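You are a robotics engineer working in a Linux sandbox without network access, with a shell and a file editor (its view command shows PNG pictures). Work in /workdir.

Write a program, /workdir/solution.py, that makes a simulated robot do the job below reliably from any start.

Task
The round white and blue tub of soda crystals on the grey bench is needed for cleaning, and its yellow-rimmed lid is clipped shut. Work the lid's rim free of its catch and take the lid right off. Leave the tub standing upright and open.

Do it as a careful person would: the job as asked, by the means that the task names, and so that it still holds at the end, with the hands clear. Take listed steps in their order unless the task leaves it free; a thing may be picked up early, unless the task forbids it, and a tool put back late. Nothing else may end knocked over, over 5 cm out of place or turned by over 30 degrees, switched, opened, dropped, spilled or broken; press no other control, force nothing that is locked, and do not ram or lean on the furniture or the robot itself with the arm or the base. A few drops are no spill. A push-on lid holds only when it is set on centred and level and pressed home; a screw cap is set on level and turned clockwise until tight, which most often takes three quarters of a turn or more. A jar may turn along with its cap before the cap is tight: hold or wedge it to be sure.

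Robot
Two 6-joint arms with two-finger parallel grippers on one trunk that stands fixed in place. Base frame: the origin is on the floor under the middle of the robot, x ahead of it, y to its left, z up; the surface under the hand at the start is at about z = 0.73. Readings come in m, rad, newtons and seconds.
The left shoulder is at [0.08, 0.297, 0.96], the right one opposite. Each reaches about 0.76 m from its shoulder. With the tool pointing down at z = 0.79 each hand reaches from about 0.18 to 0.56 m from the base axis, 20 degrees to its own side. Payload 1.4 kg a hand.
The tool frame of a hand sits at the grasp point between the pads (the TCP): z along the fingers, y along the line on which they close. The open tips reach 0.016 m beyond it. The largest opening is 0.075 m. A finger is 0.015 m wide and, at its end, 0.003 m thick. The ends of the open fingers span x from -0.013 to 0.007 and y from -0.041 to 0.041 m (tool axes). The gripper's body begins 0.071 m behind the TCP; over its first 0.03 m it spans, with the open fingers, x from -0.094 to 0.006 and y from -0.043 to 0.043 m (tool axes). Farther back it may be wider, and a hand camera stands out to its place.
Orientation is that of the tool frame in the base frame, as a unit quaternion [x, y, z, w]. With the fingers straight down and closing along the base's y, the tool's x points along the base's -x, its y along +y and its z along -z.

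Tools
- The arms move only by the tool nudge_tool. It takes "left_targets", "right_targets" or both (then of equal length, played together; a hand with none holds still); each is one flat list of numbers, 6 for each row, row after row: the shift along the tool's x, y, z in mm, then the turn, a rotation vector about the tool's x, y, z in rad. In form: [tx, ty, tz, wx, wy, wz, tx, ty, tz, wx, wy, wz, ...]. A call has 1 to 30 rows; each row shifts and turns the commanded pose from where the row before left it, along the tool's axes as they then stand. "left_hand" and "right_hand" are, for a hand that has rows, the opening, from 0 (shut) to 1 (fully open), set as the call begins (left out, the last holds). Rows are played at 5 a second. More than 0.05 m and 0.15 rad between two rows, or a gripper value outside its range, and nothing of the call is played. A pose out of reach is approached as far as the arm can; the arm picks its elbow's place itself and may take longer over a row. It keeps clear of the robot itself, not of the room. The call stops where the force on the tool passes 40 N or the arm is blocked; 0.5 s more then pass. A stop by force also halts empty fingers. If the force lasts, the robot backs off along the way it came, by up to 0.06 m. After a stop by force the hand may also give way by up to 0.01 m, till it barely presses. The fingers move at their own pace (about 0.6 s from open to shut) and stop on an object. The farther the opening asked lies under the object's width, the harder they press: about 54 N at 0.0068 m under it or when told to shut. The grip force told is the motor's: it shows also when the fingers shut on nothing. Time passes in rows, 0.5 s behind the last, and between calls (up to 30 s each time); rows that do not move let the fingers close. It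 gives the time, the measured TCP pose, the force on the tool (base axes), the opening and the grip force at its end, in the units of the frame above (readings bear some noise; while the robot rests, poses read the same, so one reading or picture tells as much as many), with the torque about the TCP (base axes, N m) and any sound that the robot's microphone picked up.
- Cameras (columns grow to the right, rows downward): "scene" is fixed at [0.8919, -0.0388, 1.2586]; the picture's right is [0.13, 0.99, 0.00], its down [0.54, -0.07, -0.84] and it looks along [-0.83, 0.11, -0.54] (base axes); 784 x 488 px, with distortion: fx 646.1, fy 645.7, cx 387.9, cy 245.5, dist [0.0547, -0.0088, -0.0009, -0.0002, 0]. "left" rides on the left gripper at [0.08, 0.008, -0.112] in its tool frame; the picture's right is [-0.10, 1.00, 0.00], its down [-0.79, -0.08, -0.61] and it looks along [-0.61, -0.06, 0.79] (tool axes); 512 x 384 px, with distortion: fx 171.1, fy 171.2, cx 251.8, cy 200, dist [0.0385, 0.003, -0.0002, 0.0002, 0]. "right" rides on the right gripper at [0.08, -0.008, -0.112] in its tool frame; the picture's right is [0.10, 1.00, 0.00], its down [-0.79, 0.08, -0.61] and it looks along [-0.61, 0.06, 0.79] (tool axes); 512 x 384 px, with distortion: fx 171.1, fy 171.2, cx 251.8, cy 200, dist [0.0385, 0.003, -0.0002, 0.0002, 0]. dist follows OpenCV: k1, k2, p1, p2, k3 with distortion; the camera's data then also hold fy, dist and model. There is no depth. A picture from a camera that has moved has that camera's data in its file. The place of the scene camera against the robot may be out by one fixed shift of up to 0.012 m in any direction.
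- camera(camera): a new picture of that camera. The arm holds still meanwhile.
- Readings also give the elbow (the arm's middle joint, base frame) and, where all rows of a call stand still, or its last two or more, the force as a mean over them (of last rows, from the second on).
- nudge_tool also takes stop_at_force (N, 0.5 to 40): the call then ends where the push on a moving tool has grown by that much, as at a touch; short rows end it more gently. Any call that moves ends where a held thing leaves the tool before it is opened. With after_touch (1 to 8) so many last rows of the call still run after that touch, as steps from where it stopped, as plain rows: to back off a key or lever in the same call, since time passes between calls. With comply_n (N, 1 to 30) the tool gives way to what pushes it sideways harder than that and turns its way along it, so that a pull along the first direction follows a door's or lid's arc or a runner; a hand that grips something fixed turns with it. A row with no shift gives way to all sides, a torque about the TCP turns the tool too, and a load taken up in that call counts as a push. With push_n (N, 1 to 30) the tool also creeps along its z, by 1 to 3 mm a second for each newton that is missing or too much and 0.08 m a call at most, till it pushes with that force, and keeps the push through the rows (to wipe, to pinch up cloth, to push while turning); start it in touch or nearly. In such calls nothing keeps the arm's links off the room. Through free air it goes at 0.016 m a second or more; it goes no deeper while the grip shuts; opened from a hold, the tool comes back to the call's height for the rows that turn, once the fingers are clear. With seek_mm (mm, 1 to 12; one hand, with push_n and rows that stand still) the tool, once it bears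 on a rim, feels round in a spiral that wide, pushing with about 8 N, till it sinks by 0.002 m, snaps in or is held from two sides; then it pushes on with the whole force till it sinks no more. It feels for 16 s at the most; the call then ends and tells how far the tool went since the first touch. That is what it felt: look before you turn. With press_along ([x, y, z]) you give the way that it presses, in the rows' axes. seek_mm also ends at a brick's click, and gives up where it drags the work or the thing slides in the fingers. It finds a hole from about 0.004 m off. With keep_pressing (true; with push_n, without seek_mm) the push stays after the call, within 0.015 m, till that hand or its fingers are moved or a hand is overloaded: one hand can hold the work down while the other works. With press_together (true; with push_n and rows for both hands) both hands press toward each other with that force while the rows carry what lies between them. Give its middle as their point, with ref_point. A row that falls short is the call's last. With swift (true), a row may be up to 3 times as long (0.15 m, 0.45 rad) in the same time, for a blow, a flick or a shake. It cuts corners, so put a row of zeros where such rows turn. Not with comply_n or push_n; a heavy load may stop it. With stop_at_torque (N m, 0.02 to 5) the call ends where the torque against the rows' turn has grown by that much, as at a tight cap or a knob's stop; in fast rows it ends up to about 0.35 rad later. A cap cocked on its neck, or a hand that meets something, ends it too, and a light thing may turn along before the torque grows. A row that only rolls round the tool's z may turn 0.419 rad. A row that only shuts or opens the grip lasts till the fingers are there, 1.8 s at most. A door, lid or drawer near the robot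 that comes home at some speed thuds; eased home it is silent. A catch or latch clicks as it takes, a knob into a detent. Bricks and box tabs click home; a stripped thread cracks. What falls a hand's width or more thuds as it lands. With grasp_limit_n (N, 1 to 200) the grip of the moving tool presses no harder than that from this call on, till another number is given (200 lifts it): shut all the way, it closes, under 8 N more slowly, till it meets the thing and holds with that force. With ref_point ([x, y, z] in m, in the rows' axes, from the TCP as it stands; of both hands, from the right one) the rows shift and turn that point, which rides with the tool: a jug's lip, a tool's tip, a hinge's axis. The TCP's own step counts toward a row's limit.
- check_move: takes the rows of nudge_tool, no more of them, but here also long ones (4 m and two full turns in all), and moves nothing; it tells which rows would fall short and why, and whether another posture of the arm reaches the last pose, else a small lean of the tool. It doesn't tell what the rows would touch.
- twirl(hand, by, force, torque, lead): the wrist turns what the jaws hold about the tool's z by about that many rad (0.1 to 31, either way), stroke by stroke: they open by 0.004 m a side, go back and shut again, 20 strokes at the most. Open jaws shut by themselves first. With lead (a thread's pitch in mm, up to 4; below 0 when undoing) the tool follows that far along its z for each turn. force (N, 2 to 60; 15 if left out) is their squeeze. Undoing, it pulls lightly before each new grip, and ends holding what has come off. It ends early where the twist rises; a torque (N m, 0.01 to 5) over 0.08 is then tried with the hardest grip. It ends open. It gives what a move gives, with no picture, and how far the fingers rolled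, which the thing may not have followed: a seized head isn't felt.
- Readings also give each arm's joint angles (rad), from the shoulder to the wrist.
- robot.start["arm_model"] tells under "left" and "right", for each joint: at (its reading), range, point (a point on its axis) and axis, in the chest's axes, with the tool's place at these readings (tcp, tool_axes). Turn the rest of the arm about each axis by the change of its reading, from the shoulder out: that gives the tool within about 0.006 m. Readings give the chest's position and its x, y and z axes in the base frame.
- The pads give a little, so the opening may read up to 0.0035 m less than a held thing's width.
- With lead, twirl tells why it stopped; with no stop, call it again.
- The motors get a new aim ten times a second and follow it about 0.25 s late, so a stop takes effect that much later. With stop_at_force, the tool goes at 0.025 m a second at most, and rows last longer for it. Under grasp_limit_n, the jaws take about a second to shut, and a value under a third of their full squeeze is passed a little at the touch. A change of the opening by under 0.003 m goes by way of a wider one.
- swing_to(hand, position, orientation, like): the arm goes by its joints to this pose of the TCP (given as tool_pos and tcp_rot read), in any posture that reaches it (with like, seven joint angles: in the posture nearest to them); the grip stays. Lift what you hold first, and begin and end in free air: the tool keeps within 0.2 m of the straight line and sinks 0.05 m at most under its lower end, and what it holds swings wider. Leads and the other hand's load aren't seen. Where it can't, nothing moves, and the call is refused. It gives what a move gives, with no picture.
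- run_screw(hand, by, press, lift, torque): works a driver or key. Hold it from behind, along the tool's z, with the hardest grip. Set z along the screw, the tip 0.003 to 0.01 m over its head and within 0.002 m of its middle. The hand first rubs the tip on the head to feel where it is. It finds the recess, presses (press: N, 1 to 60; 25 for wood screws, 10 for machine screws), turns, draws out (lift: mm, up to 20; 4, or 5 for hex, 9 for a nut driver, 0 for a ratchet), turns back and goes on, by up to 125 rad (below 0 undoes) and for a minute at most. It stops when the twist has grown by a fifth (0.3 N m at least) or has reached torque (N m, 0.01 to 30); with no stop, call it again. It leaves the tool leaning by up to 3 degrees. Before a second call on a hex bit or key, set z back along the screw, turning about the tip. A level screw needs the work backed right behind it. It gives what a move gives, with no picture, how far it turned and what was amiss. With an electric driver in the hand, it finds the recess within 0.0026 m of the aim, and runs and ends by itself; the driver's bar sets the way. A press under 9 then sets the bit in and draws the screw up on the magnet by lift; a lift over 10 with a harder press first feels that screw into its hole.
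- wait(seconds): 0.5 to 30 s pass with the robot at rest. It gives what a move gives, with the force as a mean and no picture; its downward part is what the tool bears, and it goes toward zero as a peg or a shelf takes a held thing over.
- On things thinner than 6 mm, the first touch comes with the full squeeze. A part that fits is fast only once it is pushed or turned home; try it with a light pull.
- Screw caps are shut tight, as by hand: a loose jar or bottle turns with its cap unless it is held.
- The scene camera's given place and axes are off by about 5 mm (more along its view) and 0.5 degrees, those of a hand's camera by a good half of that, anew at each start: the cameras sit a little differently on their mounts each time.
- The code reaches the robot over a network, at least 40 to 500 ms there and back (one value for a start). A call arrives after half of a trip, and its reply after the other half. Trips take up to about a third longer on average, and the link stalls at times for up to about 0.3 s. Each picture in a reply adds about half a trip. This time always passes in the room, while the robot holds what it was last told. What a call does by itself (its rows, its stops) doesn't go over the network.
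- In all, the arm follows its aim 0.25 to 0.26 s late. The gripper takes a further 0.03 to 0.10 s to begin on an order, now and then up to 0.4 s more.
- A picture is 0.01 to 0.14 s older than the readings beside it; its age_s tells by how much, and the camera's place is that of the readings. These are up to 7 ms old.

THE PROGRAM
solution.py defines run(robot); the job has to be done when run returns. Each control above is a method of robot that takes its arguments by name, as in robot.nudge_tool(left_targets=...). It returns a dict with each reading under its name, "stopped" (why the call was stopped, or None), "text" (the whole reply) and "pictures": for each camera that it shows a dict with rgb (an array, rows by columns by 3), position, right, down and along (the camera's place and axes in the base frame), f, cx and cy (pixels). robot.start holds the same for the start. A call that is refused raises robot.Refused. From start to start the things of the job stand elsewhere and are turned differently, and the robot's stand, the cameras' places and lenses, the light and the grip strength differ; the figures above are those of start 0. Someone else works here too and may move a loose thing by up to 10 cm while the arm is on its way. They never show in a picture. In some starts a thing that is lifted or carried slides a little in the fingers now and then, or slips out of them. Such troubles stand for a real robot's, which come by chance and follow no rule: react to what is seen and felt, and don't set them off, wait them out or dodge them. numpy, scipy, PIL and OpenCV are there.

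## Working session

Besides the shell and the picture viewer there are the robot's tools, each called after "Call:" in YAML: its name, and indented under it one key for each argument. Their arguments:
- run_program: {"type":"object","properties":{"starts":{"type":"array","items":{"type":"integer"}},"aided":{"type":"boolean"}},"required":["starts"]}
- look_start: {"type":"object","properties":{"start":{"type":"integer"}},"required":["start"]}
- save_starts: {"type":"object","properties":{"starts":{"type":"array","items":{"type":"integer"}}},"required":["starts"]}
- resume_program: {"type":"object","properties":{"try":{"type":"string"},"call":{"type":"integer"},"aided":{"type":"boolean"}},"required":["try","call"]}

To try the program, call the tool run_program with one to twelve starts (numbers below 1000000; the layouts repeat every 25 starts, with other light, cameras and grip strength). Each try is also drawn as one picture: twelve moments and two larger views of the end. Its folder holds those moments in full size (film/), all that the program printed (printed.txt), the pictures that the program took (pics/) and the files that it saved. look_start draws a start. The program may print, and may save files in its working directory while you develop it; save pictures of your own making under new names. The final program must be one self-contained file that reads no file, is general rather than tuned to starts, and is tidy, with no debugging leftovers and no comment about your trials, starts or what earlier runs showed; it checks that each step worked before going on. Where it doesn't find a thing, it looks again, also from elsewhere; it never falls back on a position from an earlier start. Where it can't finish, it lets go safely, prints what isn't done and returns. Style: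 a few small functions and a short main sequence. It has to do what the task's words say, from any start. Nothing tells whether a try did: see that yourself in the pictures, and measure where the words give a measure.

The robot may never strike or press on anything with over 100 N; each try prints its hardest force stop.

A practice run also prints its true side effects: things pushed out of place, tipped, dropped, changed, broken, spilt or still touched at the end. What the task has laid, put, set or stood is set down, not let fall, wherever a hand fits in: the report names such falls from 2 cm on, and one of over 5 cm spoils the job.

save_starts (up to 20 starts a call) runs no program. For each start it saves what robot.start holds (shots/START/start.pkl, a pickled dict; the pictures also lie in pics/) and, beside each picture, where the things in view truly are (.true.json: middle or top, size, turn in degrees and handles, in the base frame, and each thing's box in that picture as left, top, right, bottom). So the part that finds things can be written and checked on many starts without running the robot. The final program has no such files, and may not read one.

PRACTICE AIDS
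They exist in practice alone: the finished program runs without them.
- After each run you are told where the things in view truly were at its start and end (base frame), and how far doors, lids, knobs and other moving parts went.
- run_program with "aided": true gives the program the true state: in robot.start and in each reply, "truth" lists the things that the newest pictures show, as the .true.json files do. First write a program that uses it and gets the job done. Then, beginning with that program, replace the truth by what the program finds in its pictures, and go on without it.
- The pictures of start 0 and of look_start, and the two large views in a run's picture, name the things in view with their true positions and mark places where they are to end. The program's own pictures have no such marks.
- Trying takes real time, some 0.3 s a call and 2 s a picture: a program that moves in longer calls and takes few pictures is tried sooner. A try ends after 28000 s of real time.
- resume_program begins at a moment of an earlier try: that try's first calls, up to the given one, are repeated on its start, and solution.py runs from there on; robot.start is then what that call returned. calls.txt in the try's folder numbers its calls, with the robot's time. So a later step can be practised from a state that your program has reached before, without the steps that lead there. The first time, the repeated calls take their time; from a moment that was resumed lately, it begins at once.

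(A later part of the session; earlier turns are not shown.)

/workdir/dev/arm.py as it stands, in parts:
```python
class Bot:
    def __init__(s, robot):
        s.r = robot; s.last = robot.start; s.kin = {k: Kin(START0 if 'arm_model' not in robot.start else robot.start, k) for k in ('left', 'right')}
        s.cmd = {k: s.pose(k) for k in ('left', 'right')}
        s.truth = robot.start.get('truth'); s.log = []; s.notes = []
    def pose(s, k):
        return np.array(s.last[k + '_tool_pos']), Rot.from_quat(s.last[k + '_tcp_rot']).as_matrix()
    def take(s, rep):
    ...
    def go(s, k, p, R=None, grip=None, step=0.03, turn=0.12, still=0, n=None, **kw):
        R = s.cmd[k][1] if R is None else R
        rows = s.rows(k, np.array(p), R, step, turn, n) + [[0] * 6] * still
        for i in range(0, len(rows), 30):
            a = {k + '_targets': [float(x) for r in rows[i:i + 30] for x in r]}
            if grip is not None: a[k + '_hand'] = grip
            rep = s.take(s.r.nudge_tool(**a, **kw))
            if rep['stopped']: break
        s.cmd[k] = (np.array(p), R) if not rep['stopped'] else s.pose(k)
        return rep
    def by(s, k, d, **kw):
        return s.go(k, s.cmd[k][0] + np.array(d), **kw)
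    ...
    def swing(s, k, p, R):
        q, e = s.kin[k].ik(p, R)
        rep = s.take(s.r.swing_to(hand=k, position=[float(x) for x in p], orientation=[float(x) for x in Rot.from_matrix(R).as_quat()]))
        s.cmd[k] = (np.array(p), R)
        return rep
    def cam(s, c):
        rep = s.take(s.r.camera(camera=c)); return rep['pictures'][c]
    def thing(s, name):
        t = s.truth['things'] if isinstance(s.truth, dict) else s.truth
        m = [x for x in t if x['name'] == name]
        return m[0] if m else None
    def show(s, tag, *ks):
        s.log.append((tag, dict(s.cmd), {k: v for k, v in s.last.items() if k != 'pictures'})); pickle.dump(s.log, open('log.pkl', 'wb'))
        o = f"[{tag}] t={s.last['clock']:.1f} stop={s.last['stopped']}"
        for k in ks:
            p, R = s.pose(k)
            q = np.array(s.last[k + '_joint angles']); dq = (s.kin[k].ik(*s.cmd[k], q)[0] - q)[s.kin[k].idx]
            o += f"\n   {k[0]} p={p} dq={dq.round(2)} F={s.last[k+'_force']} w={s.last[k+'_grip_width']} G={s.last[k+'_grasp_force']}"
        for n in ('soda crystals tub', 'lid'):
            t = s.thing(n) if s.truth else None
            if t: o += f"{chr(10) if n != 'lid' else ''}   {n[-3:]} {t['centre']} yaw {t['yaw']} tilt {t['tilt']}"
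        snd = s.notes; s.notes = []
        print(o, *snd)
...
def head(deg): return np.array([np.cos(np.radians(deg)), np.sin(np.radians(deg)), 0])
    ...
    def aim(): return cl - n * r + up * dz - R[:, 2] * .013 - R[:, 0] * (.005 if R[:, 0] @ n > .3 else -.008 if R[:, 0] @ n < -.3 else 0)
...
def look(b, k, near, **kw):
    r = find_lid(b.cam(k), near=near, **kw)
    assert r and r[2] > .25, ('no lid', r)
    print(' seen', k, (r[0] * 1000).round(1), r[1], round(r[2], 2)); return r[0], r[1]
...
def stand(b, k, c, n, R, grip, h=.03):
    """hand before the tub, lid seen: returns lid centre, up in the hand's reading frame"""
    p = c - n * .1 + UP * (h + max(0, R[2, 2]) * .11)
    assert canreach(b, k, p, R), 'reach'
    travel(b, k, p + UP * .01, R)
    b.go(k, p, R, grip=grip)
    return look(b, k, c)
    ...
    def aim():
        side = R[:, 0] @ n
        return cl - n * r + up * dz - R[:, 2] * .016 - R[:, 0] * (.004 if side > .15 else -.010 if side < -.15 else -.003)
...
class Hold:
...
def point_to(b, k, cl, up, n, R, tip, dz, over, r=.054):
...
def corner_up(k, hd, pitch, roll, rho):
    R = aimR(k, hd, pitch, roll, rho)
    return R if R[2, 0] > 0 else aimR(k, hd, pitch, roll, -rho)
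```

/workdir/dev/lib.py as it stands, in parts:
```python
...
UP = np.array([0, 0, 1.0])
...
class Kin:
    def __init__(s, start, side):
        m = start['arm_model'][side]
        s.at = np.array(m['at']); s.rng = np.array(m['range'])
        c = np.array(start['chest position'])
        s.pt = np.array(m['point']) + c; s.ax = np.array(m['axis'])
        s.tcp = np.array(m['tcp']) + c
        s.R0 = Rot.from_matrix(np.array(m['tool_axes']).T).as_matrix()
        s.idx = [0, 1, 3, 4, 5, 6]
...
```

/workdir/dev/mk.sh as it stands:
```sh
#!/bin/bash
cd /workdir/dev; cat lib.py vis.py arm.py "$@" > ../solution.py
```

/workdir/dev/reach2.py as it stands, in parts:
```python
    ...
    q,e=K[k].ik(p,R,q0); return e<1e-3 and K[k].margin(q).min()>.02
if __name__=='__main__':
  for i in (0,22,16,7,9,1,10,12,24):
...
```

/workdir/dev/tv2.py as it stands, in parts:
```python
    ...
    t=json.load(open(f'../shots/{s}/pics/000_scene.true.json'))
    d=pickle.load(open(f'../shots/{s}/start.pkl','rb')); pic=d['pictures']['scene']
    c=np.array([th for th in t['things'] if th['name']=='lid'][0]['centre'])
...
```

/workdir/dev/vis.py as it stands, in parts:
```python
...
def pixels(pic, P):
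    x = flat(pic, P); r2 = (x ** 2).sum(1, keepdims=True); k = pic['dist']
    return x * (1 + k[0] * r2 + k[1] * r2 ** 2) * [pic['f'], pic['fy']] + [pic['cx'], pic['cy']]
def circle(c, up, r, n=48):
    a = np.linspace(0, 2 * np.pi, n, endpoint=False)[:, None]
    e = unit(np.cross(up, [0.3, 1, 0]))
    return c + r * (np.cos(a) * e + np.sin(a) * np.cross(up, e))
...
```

View /workdir/dev/v.png

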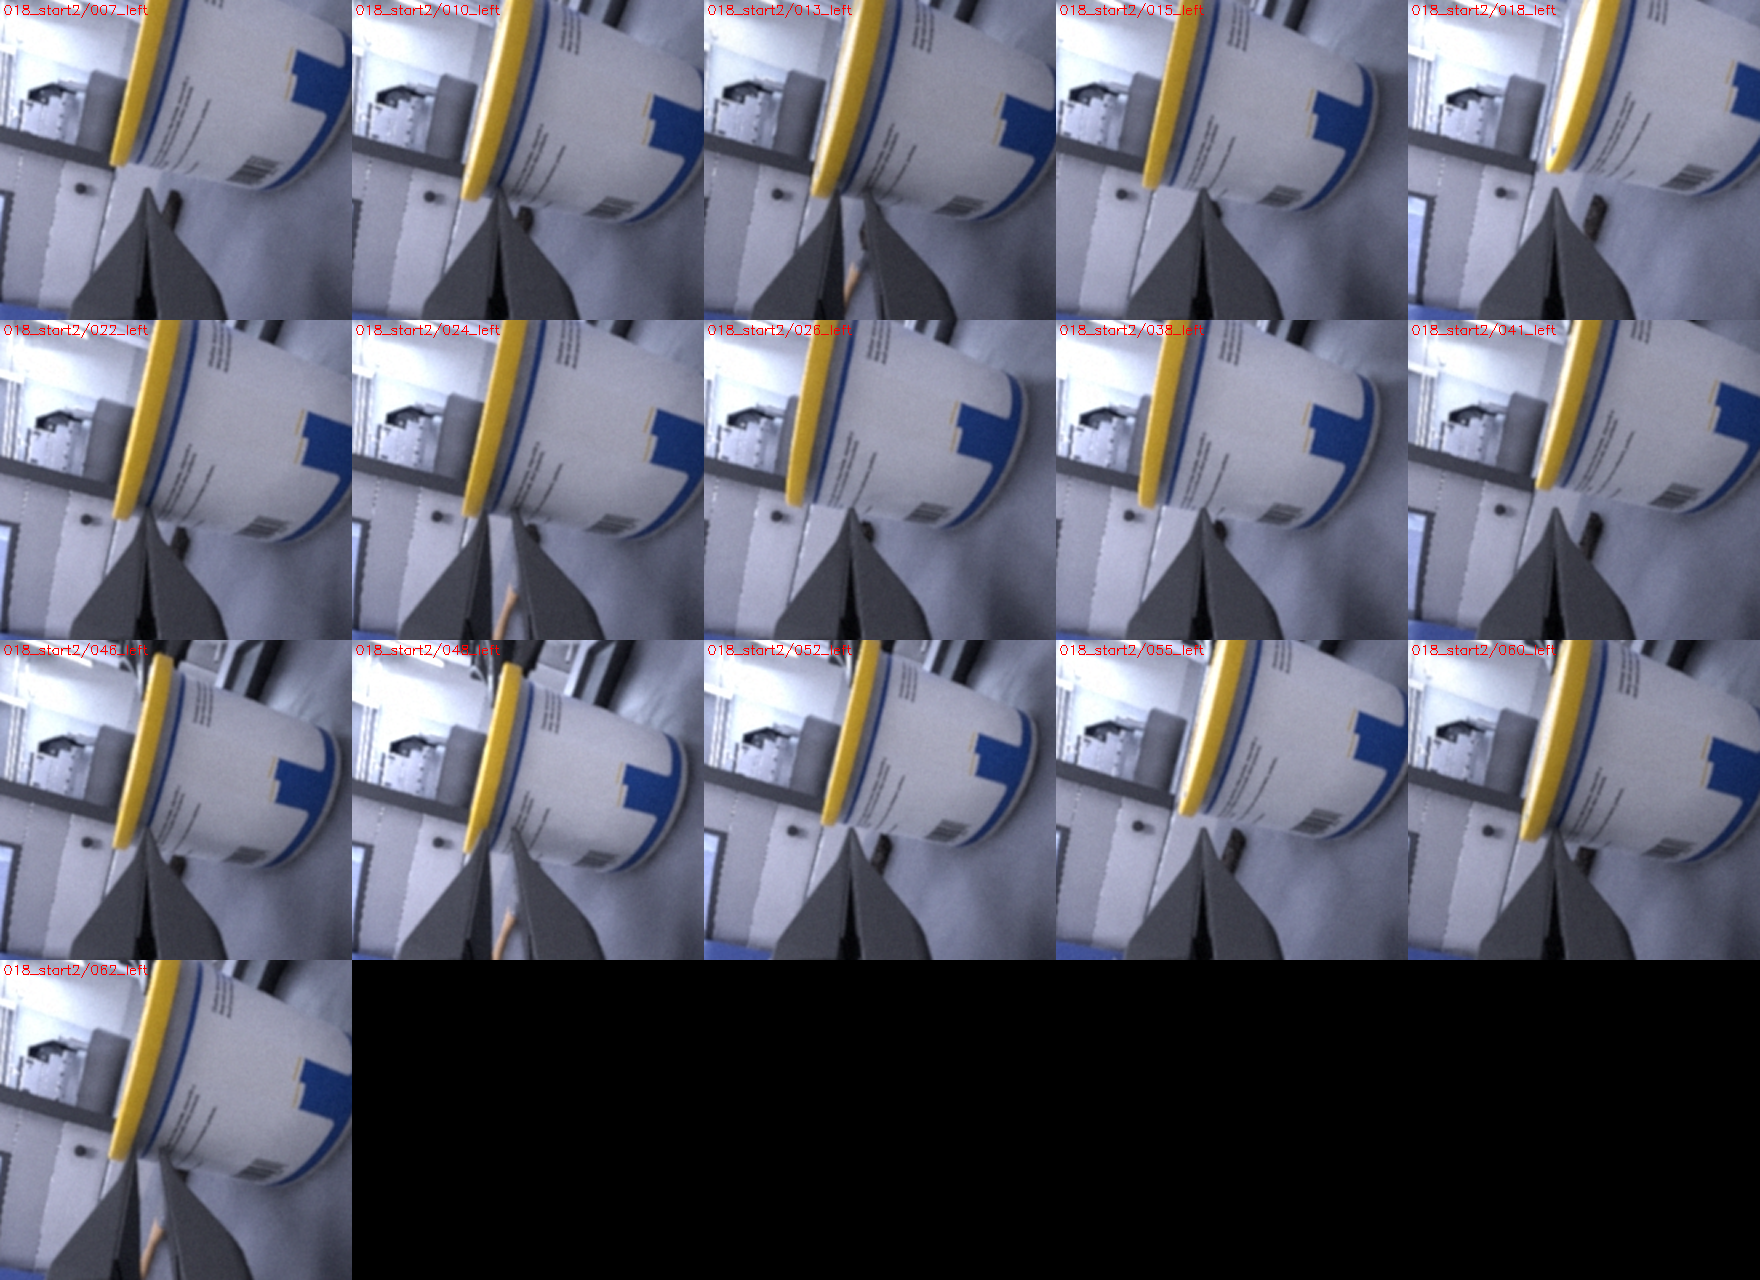

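View /workdir/runs/018_start2/film.png

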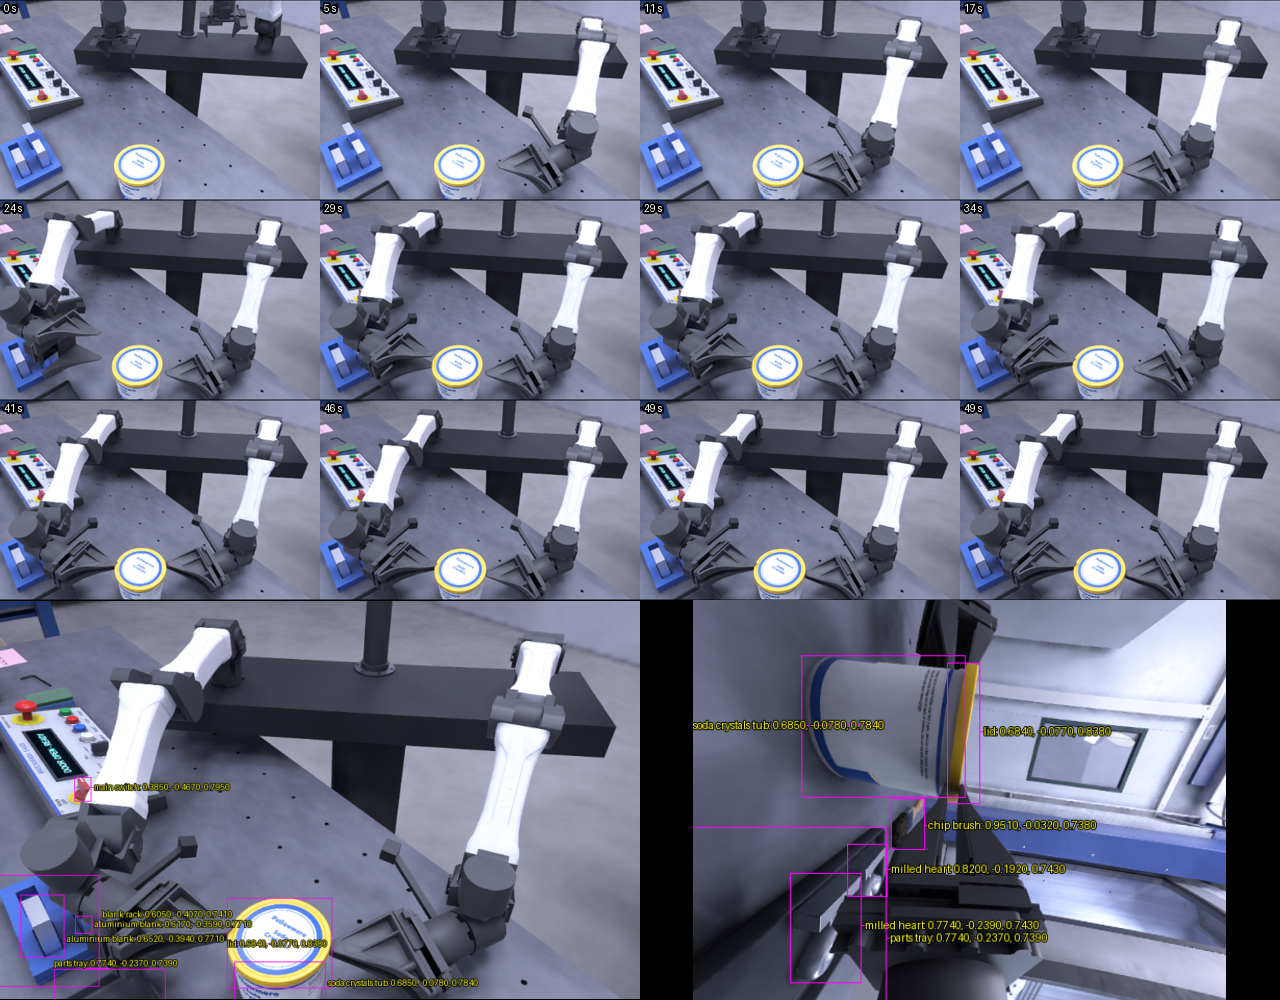

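```bash
cd /workdir/dev; cat > e12.py <<'E'
def run(robot):
    b = Bot(robot)
    c = np.array(b.thing('lid')['centre'])
    A, B = 'left', 'right'
    nA = head(-90)
    RA = corner_up(A, -60, 0, -1, 22)
    tip = np.array([.007, .003 * np.sign(RA[2, 1]), .016])
    cA, uA = stand(b, A, c, nA, RA, 0, h=.05)
    for up, g in ((0, .3), (3, .3), (5, .3)):
        cA, uA, _ = point_to(b, A, cA, uA, nA, RA, tip, -.008, .004)
        h = Hold(b, A); p, R = h(UP * up); b.go(A, p + nA * .003, R, n=3); b.cam(A); b.show('wall', A)
        b.by(A, nA * .006, grip=g, n=2); b.cam(A); b.show('solo', A)
        if 'pop' in b.last['text']: return
        p, R = h(UP * 0); b.go(A, p - nA * .015, R, grip=0)
        cA, uA = look(b, A, cA, up0=uA, lean=.02)
    b.cam('scene')
E
./mk.sh e12.py
```

```text
(no output)
```

Call:
run_program:
  starts: [14]
  aided: true

```text
start 14: the program ran to its end; ended at 18 s after 12 calls; force stops 0; side effects: soda tub is still touched; soda tub/cap is still touched; picture: runs/019_start14/film.png
truly, at the start (base frame, m): soda crystals tub middle [0.635, 0.003, 0.784], turned -124.0 degrees; lid middle [0.635, 0.003, 0.836], turned -124.0 degrees; light switch middle [0.405, -0.412, 0.782], turned to 60.0 degrees (shut 0.0, open 60.0); aluminium blank middle [0.538, -0.33, 0.771], turned -135.0 degrees; vice switch middle [0.356, -0.462, 0.782], turned to 0.0 degrees (shut 0.0, open 60.0); aluminium blank middle [0.599, -0.27, 0.771], turned -135.0 degrees; main switch middle [0.455, -0.467, 0.795], turned to 90.0 degrees (shut 0.0, open 90.0); blank rack middle [0.586, -0.317, 0.741], turned -135.0 degrees; program switch middle [0.303, -0.515, 0.782], turned to 0.0 degrees (shut 0.0, open 60.0); aluminium blank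 middle [0.634, -0.305, 0.771], turned -135.0 degrees
truly, at the end (base frame, m): soda crystals tub middle [0.635, -0.004, 0.784], turned -124.0 degrees; lid middle [0.635, -0.005, 0.837], turned -126.0 degrees; milled heart middle [0.802, -0.103, 0.743], turned -131.0 degrees; milled heart middle [0.755, -0.15, 0.743], turned -138.0 degrees; parts tray middle [0.756, -0.148, 0.739], turned -134.0 degrees; chip brush middle [0.933, 0.057, 0.738], turned -131.0 degrees; aluminium blank middle [0.599, -0.27, 0.771], turned -135.0 degrees; light switch middle [0.405, -0.412, 0.782], turned to 60.0 degrees (shut 0.0, open 60.0); aluminium blank middle [0.634, -0.305, 0.771], turned -135.0 degrees; aluminium blank middle [0.538, -0.33, 0.771], turned -135.0 degrees; vice switch middle [0.356, -0.462, 0.782], turned to 0.0 degrees (shut 0.0, open 60.0); blank rack middle [0.586, -0.317, 0.741], turned -135.0 degrees; main switch middle [0.455, -0.467, 0.795], turned to 90.0 degrees (shut 0.0, open 90.0); program switch middle [0.303, -0.515, 0.782], turned to 0.0 degrees (shut 0.0, open 60.0)
truly, parts that move: light switch turns from 0 (shut) to 60 (open) degrees: 60 at the start, 60 to 60 on the way, 60 at the end; vice switch turns from 0 (shut) to 60 (open) degrees: 0 at the start, 0 to 0 on the way, 0 at the end; main switch turns from 0 (shut) to 90 (open) degrees: 90 at the start, 90 to 90 on the way, 90 at the end; program switch turns from 0 (shut) to 60 (open) degrees: 0 at the start, 0 to 0 on the way, 0 at the end
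 travel low 0.896
 seen left [629.1   4.1 844.8] [-0.027   0.0149  0.9995] 0.6
 seen left [627.7   1.4 844.2] [-0.0183  0.0066  0.9998] 0.89
 tip error [0.8 2.1 1.7] [-0.0026  0.0004 -0.003 ]
 tip error [ 0.8 -0.4  1.3] [-0.0051 -0.0028  0.0036]
[wall] t=14.7 stop=None
   l p=[0.626  0.0704 0.8309] dq=[ 0.01  0.01 -0.01  0.    0.01 -0.  ] F=[-7.3, 3.2, 4.7] w=0.0 G=42.2
   tub [0.635, 0.002, 0.784] yaw -124.0 tilt 0   lid [0.635, 0.002, 0.836] yaw -124.0 tilt 0
[solo] t=16.9 stop=None
   l p=[0.6263 0.0657 0.8323] dq=[ 0.02  0.02 -0.01  0.    0.01  0.  ] F=[-5.1, 2.8, 3.6] w=0.0219 G=0.1
   tub [0.635, -0.004, 0.784] yaw -124.0 tilt 0   lid [0.635, -0.005, 0.837] yaw -126.0 tilt 0 heard: pop
```

```bash
cd /workdir/dev; cat > ortho.py <<'E'
exec(open('lib.py').read()); exec(open('vis.py').read())
import sys,glob
def true_tub(s):
    for st in (s,s%25,s%25+25):
        for f in glob.glob(f'../shots/{st}/pics/*.true.json'):
            for t in json.load(open(f))['things']:
                if t['name']=='lid': return np.array(t['centre'])
def ortho(pic,c,half=.3,res=.002,z=.73):
    g=np.arange(-half,half,res); X,Y=np.meshgrid(c[0]-g,c[1]-g,indexing='ij')
    P=np.column_stack([X.ravel(),Y.ravel(),np.full(X.size,z)])
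    px=pixels(pic,P).astype(np.float32).reshape(*X.shape,2)
    return cv2.remap(pic['rgb'],px[...,0],px[...,1],cv2.INTER_LINEAR)
if __name__=='__main__':
    cam=sys.argv[1]; ims=[]
    for s in range(int(sys.argv[2]),int(sys.argv[3])):
        S=pickle.load(open(f'../shots/{s}/start.pkl','rb')); c=true_tub(s)
        im=ortho(S['pictures'][cam],c)[:,:,::-1].copy(); cv2.circle(im,(150,150),25,(0,0,255),1); cv2.putText(im,str(s),(3,14),0,.5,(0,255,0),1); ims.append(im)
    while len(ims)%6: ims.append(ims[0]*0)
    cv2.imwrite('v.png',np.vstack([np.hstack(ims[i:i+6]) for i in range(0,len(ims),6)]))
E
python3 ortho.py scene 0 30
```

```text
(no output)
```

View /workdir/dev/v.png

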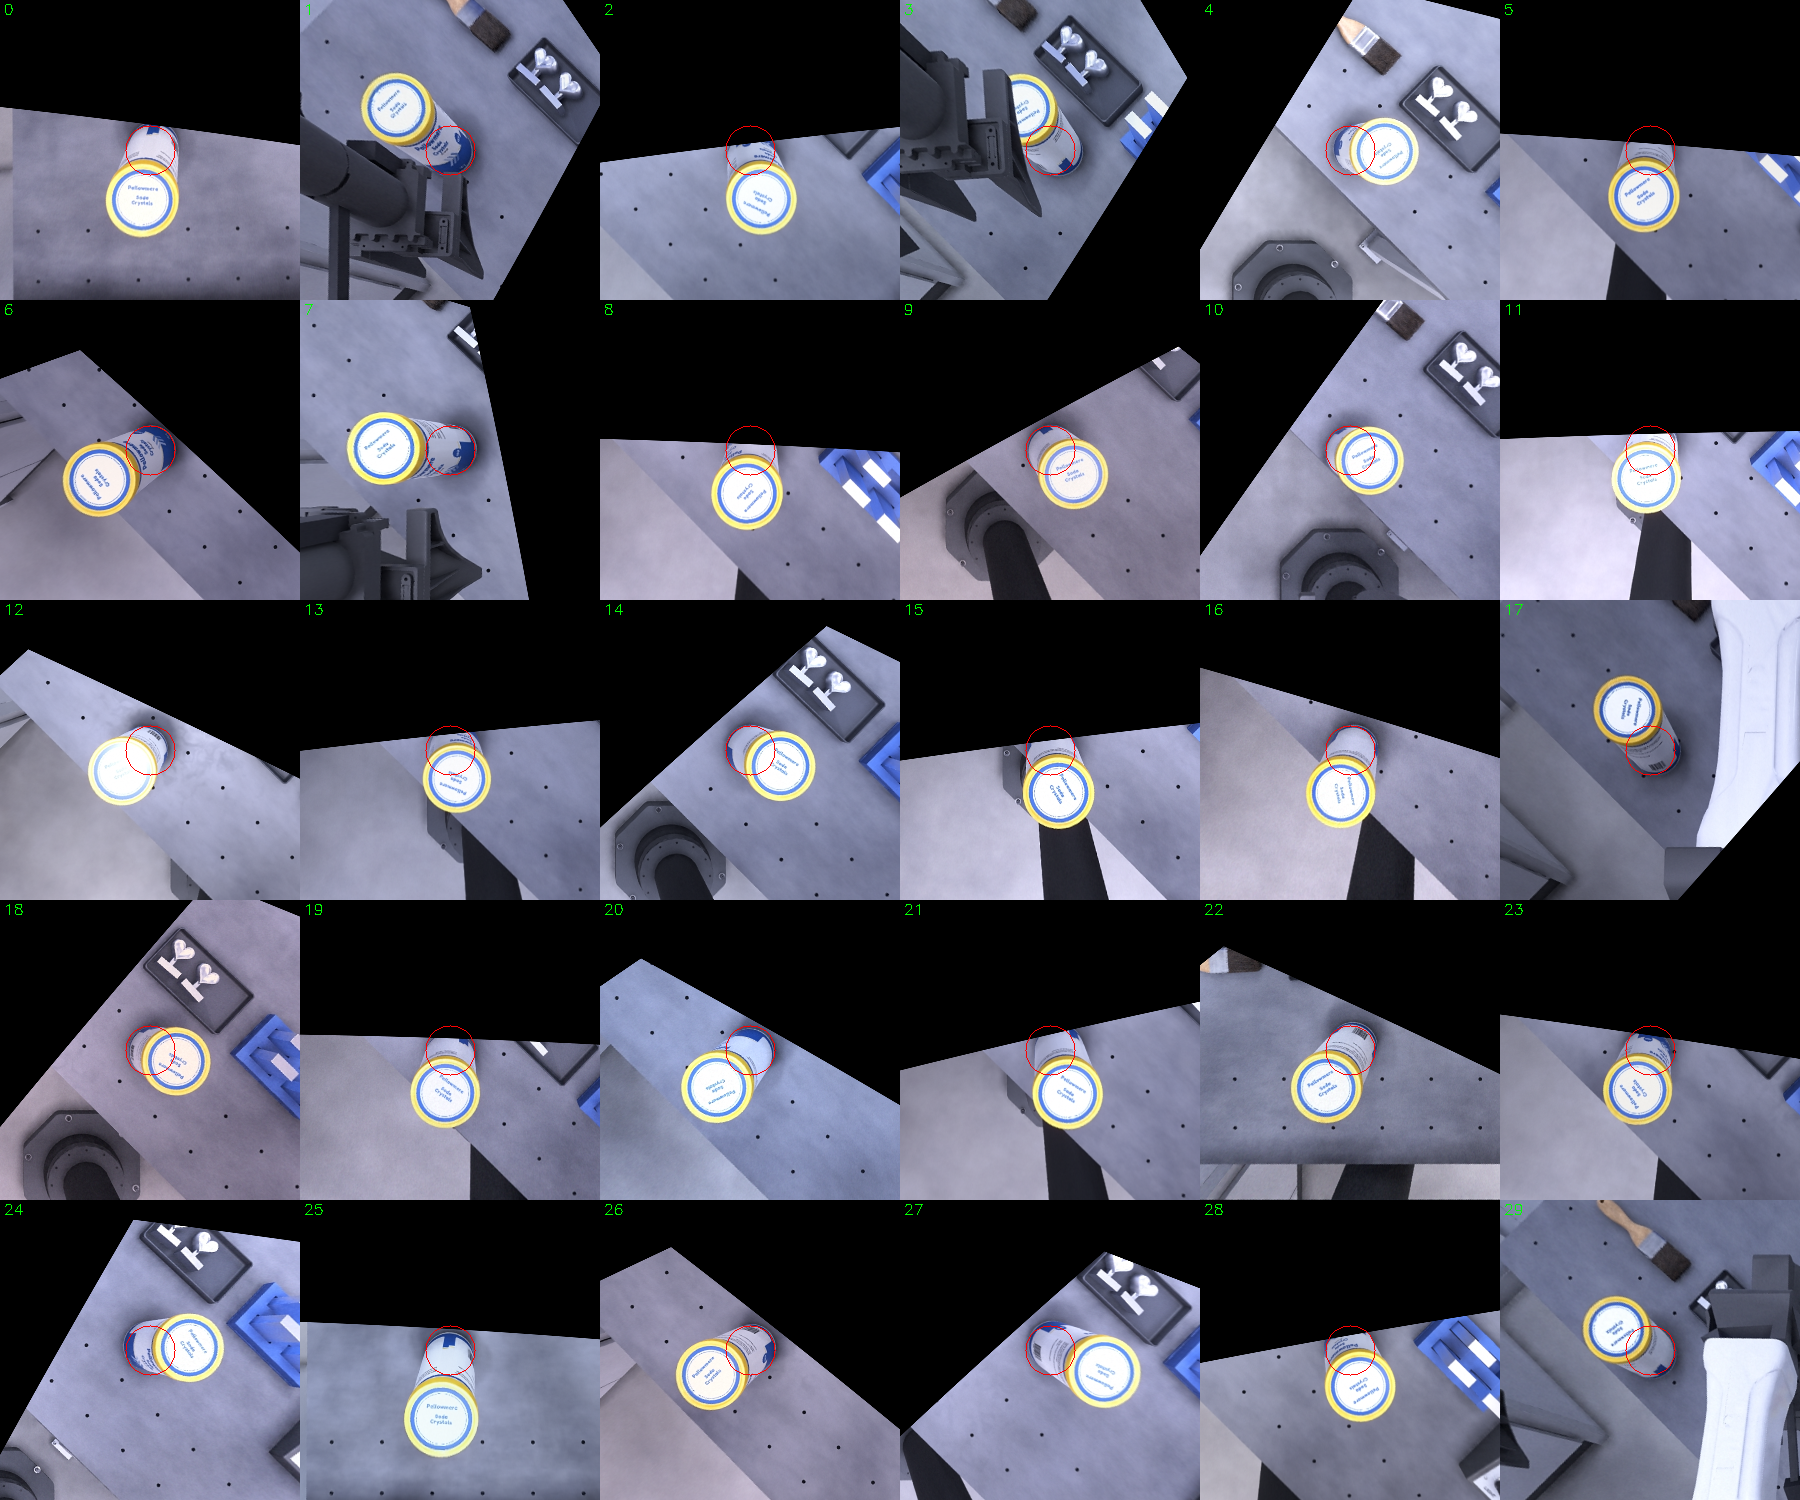

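```bash
mkdir -p /workdir/dev/v2; cd /workdir/dev/v2; cat > main.py <<'E'
"""Unclip the lid of the soda tub, lift it off and lay it on the bench.

Shut fingertips go against the tub's wall just under the rim and are spread: the lower one
holds the wall down while the upper one lifts the rim out of its catch. The loose lid is then
pinched by its rim and laid on a clear patch of the bench.
"""
from collections import namedtuple

import cv2
import numpy as np
from scipy.optimize import least_squares
from scipy.spatial.transform import Rotation

UP = np.array([0.0, 0.0, 1.0])
BENCH_Z = 0.73
LID_ABOVE_BENCH = 0.106
LID_R, LID_H, LABEL_R, WALL_R = 0.0578, 0.010, 0.0475, 0.054
FINGERTIP = np.array([-0.003, 0.0, 0.016])  # tool frame: middle of the shut tips' edge
TIP_CORNER = np.array([0.007, 0.0, 0.016])  # tool frame: that edge's corner on the camera's side
SLANT, CANT = np.radians(30), np.radians(22)  # prying hand: off the wall's normal, and rolled
LAY_PITCH = np.radians(35)

Pose = namedtuple("Pose", "p R")
Lid = namedtuple("Lid", "centre up score")
Stance = namedtuple("Stance", "heading pitch flip")


class GiveUp(Exception):
    """The job cannot be finished."""


# ---------------------------------------------------------------- geometry

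def unit(v):
    return v / np.linalg.norm(v)


def turn(vector):
    return cv2.Rodrigues(np.asarray(vector, float))[0]


def turn_between(start, end):
    """Rotation vector, in the axes of start, that leads to end."""
    return Rotation.from_matrix(start.T @ end).as_rotvec()


def level(heading):
    return np.array([np.cos(heading), np.sin(heading), 0.0])


def hand_axes(heading, pitch, flip):
    """Fingers pitched down along heading; camera to their left (flip 1), right (-1) or under them (0)."""
    z = level(heading) * np.cos(pitch) - UP * np.sin(pitch)
    y = level(heading + np.pi / 2)
    return np.column_stack([np.cross(y, z), y, z]) @ turn([0, 0, flip * np.pi / 2])


def circle(centre, up, radius):
    angle = np.linspace(0, 2 * np.pi, 48, endpoint=False)[:, None]
    x = unit(np.cross(up, [0.3, 1.0, 0.0]))
    return centre + radius * (np.cos(angle) * x + np.sin(angle) * np.cross(up, x))


# ---------------------------------------------------------------- arm

class Arm:
    """One arm: its model, its last readings (pose) and the pose it was last told to take (aim)."""

    JOINTS = [0, 1, 3, 4, 5, 6]

    def __init__(self, robot, side):
        model, chest = robot.start["arm_model"][side], np.array(robot.start["chest position"])
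        self.robot, self.side, self.sign = robot, side, 1 if side == "left" else -1
        self.rest, self.axes = np.array(model["at"])[self.JOINTS], np.array(model["axis"])[self.JOINTS]
        self.points = np.array(model["point"])[self.JOINTS] + chest
        self.low, self.high = (np.array(model["range"])[self.JOINTS] + [0.03, -0.03]).T
        self.low[2] = 0.45  # the elbow stays bent
        self.tool = Pose(model["tcp"] + chest, Rotation.from_matrix(np.transpose(model["tool_axes"])).as_matrix())
        self.sounds = []
        self.read(robot.start)
        self.aim = self.pose

    def read(self, reply):
        self.pose = Pose(np.array(reply[self.side + "_tool_pos"]),
                         Rotation.from_quat(reply[self.side + "_tcp_rot"]).as_matrix())
        self.joints = np.array(reply[self.side + "_joint angles"])[self.JOINTS]
        self.width = reply[self.side + "_grip_width"]

    def bearing(self, point):
        return np.arctan2(*(point - self.points[0])[1::-1])

    def forward(self, joints):
        """Tool pose and Jacobian at these joint angles."""
        R, shift, points, axes = np.eye(3), np.zeros(3), [], []
        for angle, axis, point in zip(joints - self.rest, self.axes, self.points):
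            points.append(R @ point + shift)
            axes.append(R @ axis)
            R = R @ turn(unit(axis) * angle)
            shift = points[-1] - R @ point
        p = R @ self.tool.p + shift
        return Pose(p, R @ self.tool.R), np.hstack([np.cross(axes, p - np.array(points)), axes]).T

    def solve(self, goal, joints=None):
        """Joint angles for goal and whether they reach it; at a joint's end the orientation gives way."""
        if joints is None:
            joints = np.array([-self.bearing(goal.p), 0.8, 1.2, -0.5, 1.57, 0.0])
        weight = np.repeat([1.0, 0.08], 3)
        for _ in range(40):
            pose, jacobian = self.forward(joints)
            error = weight * np.r_[goal.p - pose.p, pose.R @ turn_between(pose.R, goal.R)]
            jacobian, free = jacobian * weight[:, None], np.ones(6)
            for _ in range(2):
                J = jacobian * free
                step = np.linalg.solve(J.T @ J + 2e-5 * np.eye(6), J.T @ error)
                free *= ~(((joints <= self.low) & (step < 0)) | ((joints >= self.high) & (step > 0)))
            joints = np.clip(joints + step / max(1, np.abs(step).max() / 0.4), self.low, self.high)
            if np.abs(step).max() < 1e-3:
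                break
        return joints, np.linalg.norm(error) < 1e-3

    def reaches(self, *poses):
        return all(self.solve(pose)[1] for pose in poses)

    def follow(self, poses, opening=None):
        """Play the poses as rows, one call for up to 30 of them; False if the arm was stopped."""
        for first in range(0, len(poses), 30):
            rows = []
            for pose in poses[first:first + 30]:
                rows += [*(self.aim.R.T @ (pose.p - self.aim.p) * 1000), *turn_between(self.aim.R, pose.R)]
                self.aim = pose
            order = {self.side + "_targets": [float(x) for x in rows]}
            if opening is not None:
                order[self.side + "_hand"] = opening
            reply = self.robot.nudge_tool(**order)
            self.read(reply)
            self.sounds.append(str(reply.get("heard")))
            if reply["stopped"]:
                self.aim = self.pose
                return False
        return True

    def move(self, goal, step=0.03, opening=None):
        """Go to the reachable pose nearest to goal, by way of the joints, in rows of about step."""
        start = self.solve(self.aim, self.joints)[0]
        near = np.linalg.norm(turn_between(self.aim.R, goal.R)) < 0.5
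        end = self.solve(goal, start if near else None)[0]
        poses = [self.aim]
        for share in np.linspace(0, 1, 120):
            pose = self.forward(start + (end - start) * share)[0]
            if share == 1 or np.linalg.norm(pose.p - poses[-1].p) > step \
                    or np.linalg.norm(turn_between(poses[-1].R, pose.R)) > 0.11:
                poses.append(pose)
        return self.follow(poses[1:], opening)

    def shift(self, by, step=0.03, opening=None):
        return self.move(Pose(self.aim.p + by, self.aim.R), step, opening)

    def steer(self, goal, step=0.03, opening=None):
        """Move so that the measured pose, which trails the aim, comes to goal."""
        return self.move(Pose(goal.p + self.aim.p - self.pose.p, goal.R), step, opening)

    def grip(self, opening):
        self.follow([self.aim] * 3, opening)

    def picture(self, camera=None):
        reply = self.robot.camera(camera=camera or self.side)
        self.sounds.append(str(reply.get("heard")))
        return reply["pictures"][camera or self.side]


# ---------------------------------------------------------------- seeing the lid

def camera_axes(pic):
    return np.array([pic["right"], pic["down"], pic["along"]], float)


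def flatten(pic, points):
    """Points as seen by an ideal camera of focal length 1."""
    seen = (points - pic["position"]) @ camera_axes(pic).T
    return seen[:, :2] / np.maximum(seen[:, 2:], 0.01)


def pixels(pic, points):
    flat = flatten(pic, points)
    r2 = (flat ** 2).sum(1, keepdims=True)
    return flat * (1 + pic["dist"][0] * r2 + pic["dist"][1] * r2 ** 2) * [pic["f"], pic["fy"]] + [pic["cx"], pic["cy"]]


def yellow_mask(pic):
    """Yellow pixels at double size; near clear yellow, a washed-out one counts too."""
    image = cv2.GaussianBlur(cv2.resize(pic["rgb"], None, fx=2, fy=2).astype(np.float32), (0, 0), 1.0)
    r, g, b = image.transpose(2, 0, 1)
    yellow = np.where(g > 0.62 * r, (np.minimum(r, 1.15 * g) - b) / (r + 20), 0)
    near = cv2.dilate((yellow > 0.25).astype(np.uint8), np.ones((31, 31), np.uint8))
    return near & (yellow > 0.2 - 0.16 * np.clip((np.minimum(r, g) - 200) / 40, 0, 1))


def lid_shapes(pic, centre, up):
    """Points whose hull is the lid's outline, and those whose hull is not yellow (label or tub)."""
    half = up * LID_H / 2
    shapes = [np.vstack([circle(centre - half, up, LID_R), circle(centre + 0.6 * half, up, LID_R),
                         circle(centre + half, up, LID_R - 0.002)])]
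    height = (pic["position"] - centre) @ up
    if height > LID_H:
        shapes.append(circle(centre + 0.8 * half, up, LABEL_R))
    elif height < -LID_H:
        shapes.append(np.vstack([circle(centre - half, up, WALL_R), circle(centre - 10 * half, up, WALL_R)]))
    return shapes


def edge_gaps(pic, edge, centre, up):
    """Pixels from each edge point to the nearest outline of a lid placed so."""
    gaps = []
    for shape in lid_shapes(pic, centre, up):
        hull = cv2.convexHull(flatten(pic, shape).astype(np.float32))[:, 0].astype(float)
        normal = (np.roll(hull, -1, 0) - hull)[:, ::-1] * [1, -1]
        normal /= np.linalg.norm(normal, axis=1, keepdims=True) + 1e-12
        gaps.append((edge @ normal.T - (normal * hull).sum(1)).max(1) * pic["f"])
    return np.where(np.abs(gaps[0]) < np.abs(gaps[-1]), gaps[0], gaps[-1])


def fit_lid(pic, mask, edge, guess, leeway):
    """Fit the lid to the yellow edge; leeway holds how far it may be from guess (x, y, z, lean)."""
    spread = np.array([*leeway, leeway[-1]])

    def place(change):
        return guess.centre + change[:3], unit(guess.up + np.r_[change[3:], 0])

    def cost(change, scale):
        gaps = edge_gaps(pic, edge, *place(change)) / scale
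        return np.r_[gaps / np.sqrt(1 + gaps ** 2) * np.sqrt(60 / len(gaps)), change / spread]

    change = np.zeros(5)
    for scale in (12, 4, 1.2, 0.6):
        change = least_squares(cost, change, x_scale=[.01, .01, .01, .1, .1], max_nfev=12, ftol=1e-4, args=(scale,)).x
    expected = np.zeros_like(mask)
    for value, shape in zip((1, 0), lid_shapes(pic, *place(change))):
        corners = np.clip(pixels(pic, shape) * 2 + 0.5, -4000, 4000).round().astype(np.int32)
        cv2.fillConvexPoly(expected, cv2.convexHull(corners), value)
    on_outline = (np.abs(edge_gaps(pic, edge, *place(change))) < 1.2).mean()
    return Lid(*place(change), on_outline * (expected & mask).sum() / max(expected.sum(), 1))


def yellow_patches(pic, mask):
    """Edge points (flattened) of the largest yellow patches."""
    lens = np.array([[pic["f"], 0, pic["cx"]], [0, pic["fy"], pic["cy"]], [0, 0, 1]])
    _, labels, stats, _ = cv2.connectedComponentsWithStats(cv2.dilate(mask, np.ones((15, 15), np.uint8)))
    for label in np.argsort(-stats[1:, cv2.CC_STAT_AREA])[:5] + 1:
        points = np.vstack(cv2.findContours(mask * (labels == label), cv2.RETR_LIST, cv2.CHAIN_APPROX_NONE)[0])
        points = points[((points > 1) & (points < np.array(mask.shape[::-1]) - 2)).all((1, 2))]
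        if len(points) >= 80:
            points = (points[::max(1, len(points) // 300)] - 0.5) / 2
            yield cv2.undistortPoints(points, lens, np.array(pic["dist"], float))[:, 0]


def find_lid(pic, height=BENCH_Z + LID_ABOVE_BENCH, up=UP, leeway=(0.05, 0.05, 0.03, 0.08)):
    """The lid at about this height in the picture, or None."""
    mask, found = yellow_mask(pic), []
    for edge in yellow_patches(pic, mask):
        rays = np.column_stack([edge, np.ones(len(edge))]) @ camera_axes(pic)
        rays /= np.linalg.norm(rays, axis=1, keepdims=True)
        a, b = rays[list(np.unravel_index(np.argmin(rays @ rays.T), (len(rays),) * 2))]
        middle = unit(a + b)
        distances = [2 * LID_R / np.linalg.norm(a - b)]
        if middle[2] < -0.3:
            distances.append((height - pic["position"][2]) / middle[2])
        for distance in distances:
            centre = pic["position"] + middle * distance
            if abs(centre[2] - height) < 0.08:
                found.append(fit_lid(pic, mask, edge, Lid(centre, up, 0), leeway))
    return max((lid for lid in found if lid.score > 0.35), key=lambda lid: lid.score, default=None)


def find_lid_again(pic, known):
    """The lid within a few millimetres of where it was known to be, or None."""
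    mask = yellow_mask(pic)
    found = [fit_lid(pic, mask, edge, known, (0.001, 0.001, 0.01, 0.01)) for edge in yellow_patches(pic, mask)]
    return max((lid for lid in found if lid.score > 0.35 and np.linalg.norm(lid.centre - known.centre) < 0.012),
               key=lambda lid: lid.score, default=None)
E
cat > tv.py <<'E'
import sys,pickle,json,glob,time
from multiprocessing import Pool
exec(open('main.py').read())
np.set_printoptions(precision=3,suppress=True,linewidth=170)
def true_tub(s):
    for f in glob.glob(f'../../shots/{s}/pics/*.true.json'):
        for t in json.load(open(f))['things']:
            if t['name']=='lid': return np.array(t['centre'])
def one(s):
    S=pickle.load(open(f'../../shots/{s}/start.pkl','rb')); c=true_tub(s); o=f'{s:2d}'
    for cam in('scene','left','right'):
        t=time.time(); r=find_lid(S['pictures'][cam]); t=time.time()-t
        o+=f' | {cam} '+('none'.ljust(22) if r is None else f'{str(((r.centre-c)*1000).round().astype(int)):16s} {r.score:.2f}')+f' {t:.1f}s'
    return o
if __name__=='__main__':
    print('\n'.join(Pool(4).map(one,range(40))))
E
nproc; OMP_NUM_THREADS=1 python3 tv.py
```

```text
2
 0 | scene [13 -9  2]       0.68 0.6s | left [7 3 8]          0.52 0.4s | right none                   0.4s
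 1 | scene [ 2 10 -9]       0.64 0.4s | left none                   0.2s | right none                   0.2s
 2 | scene [-12  -2  -5]    0.61 1.2s | left none                   0.0s | right [ 20 -10 -27]    0.56 0.5s
 3 | scene none                   0.4s | left none                   0.3s | right [ 19 -11 -13]    0.55 0.5s
 4 | scene none                   0.7s | left [ 24   0 -26]    0.44 0.3s | right none                   0.2s
 5 | scene [2 5 0]          0.66 0.2s | left none                   0.1s | right none                   0.2s
 6 | scene [ 5 -7  5]       0.69 0.6s | left [-14 -19   0]    0.48 0.5s | right none                   0.2s
 7 | scene [ 2 -4 -3]       0.65 0.2s | left none                   0.2s | right [0 6 7]          0.44 0.7s
 8 | scene [ 5 -4  3]       0.69 0.6s | left [ 82 -25 -73]    0.41 0.4s | right none                   0.3s
 9 | scene [ 3 -2  1]       0.69 1.0s | left [ 75 -23 -46]    0.46 0.6s | right none                   0.4s
10 | scene [-2  3  5]       0.50 0.6s | left none                   0.5s | right none                   0.3s
11 | scene [15 -5 -1]       0.47 0.4s | left none                   0.2s | right [ 7 12  3]       0.39 0.4s
12 | scene none                   0.4s | left none                   0.2s | right none                   0.3s
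13 | scene [  4  -9 -10]    0.60 0.4s | left [ 19  -8 -13]    0.62 0.3s | right none                   0.2s
14 | scene [3 1 0]          0.63 0.8s | left [12 -3  8]       0.39 0.2s | right none                   0.1s
15 | scene [ 6 -1  4]       0.67 0.4s | left none                   0.2s | right none                   0.4s
16 | scene [ 3 -7 -1]       0.69 0.4s | left [  5 -19   4]    0.40 0.4s | right [-14  -4   5]    0.74 0.8s
17 | scene [ -6 -16   6]    0.72 0.4s | left none                   0.2s | right none                   0.3s
18 | scene [ 1 -2  6]       0.71 0.6s | left [ 33   1 -37]    0.36 0.5s | right none                   0.3s
19 | scene [-9  0 -2]       0.64 0.5s | left [ 15 -12 -31]    0.43 0.5s | right none                   0.4s
20 | scene [-4  2 -1]       0.63 0.5s | left none                   0.2s | right none                   0.2s
21 | scene [  5 -16  -1]    0.66 0.6s | left none                   0.2s | right none                   0.3s
22 | scene [ 3 -2 -9]       0.64 0.7s | left [-1  8  3]       0.69 0.5s | right [  6  10 -29]    0.60 0.6s
23 | scene [-8  8 -6]       0.66 0.4s | left none                   0.2s | right none                   0.3s
24 | scene [9 6 0]          0.62 0.3s | left none                   0.2s | right [-10 -28  -2]    0.62 0.5s
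25 | scene [-8  3  2]       0.48 0.5s | left [ 5 -5  4]       0.42 0.6s | right none                   0.4s
26 | scene [ 3  1 -7]       0.68 0.4s | left none                   0.2s | right none                   0.1s
27 | scene [11 -4 -3]       0.64 0.8s | left none                   0.0s | right [ 78   8 -72]    0.47 0.6s
28 | scene [10  5  0]       0.69 0.9s | left none                   0.4s | right [  2 -14   4]    0.50 0.5s
29 | scene [-8 -3 -2]       0.72 0.5s | left [ 28  -5 -22]    0.44 0.4s | right [ 2 -1 -2]       0.55 0.3s
30 | scene [1 0 6]          0.69 0.4s | left none                   0.2s | right none                   0.2s
31 | scene [ 4 -1  0]       0.68 0.8s | left none                   0.4s | right none                   0.2s
32 | scene [  2 -15   7]    0.69 0.7s | left none                   0.5s | right none                   0.3s
33 | scene [-2  0 -6]       0.64 0.4s | left none                   0.2s | right none                   0.4s
34 | scene [16 -3 13]       0.74 0.4s | left none                   0.2s | right [ 4  0 15]       0.47 0.5s
35 | scene [-8  7  5]       0.64 0.4s | left [ 51 -17 -25]    0.46 0.5s | right none                   0.4s
36 | scene [3 3 0]          0.61 0.4s | left none                   0.3s | right [ 0 -5  4]       0.58 0.5s
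37 | scene [-4 -7 -3]       0.65 0.4s | left [-8  4  8]       0.37 0.2s | right none                   0.1s
38 | scene [-6 11 -5]       0.42 0.2s | left none                   0.1s | right none                   0.1s
39 | scene [-1  0  0]       0.60 0.3s | left [ 93 -22 -44]    0.48 0.2s | right none                   0.3s
```

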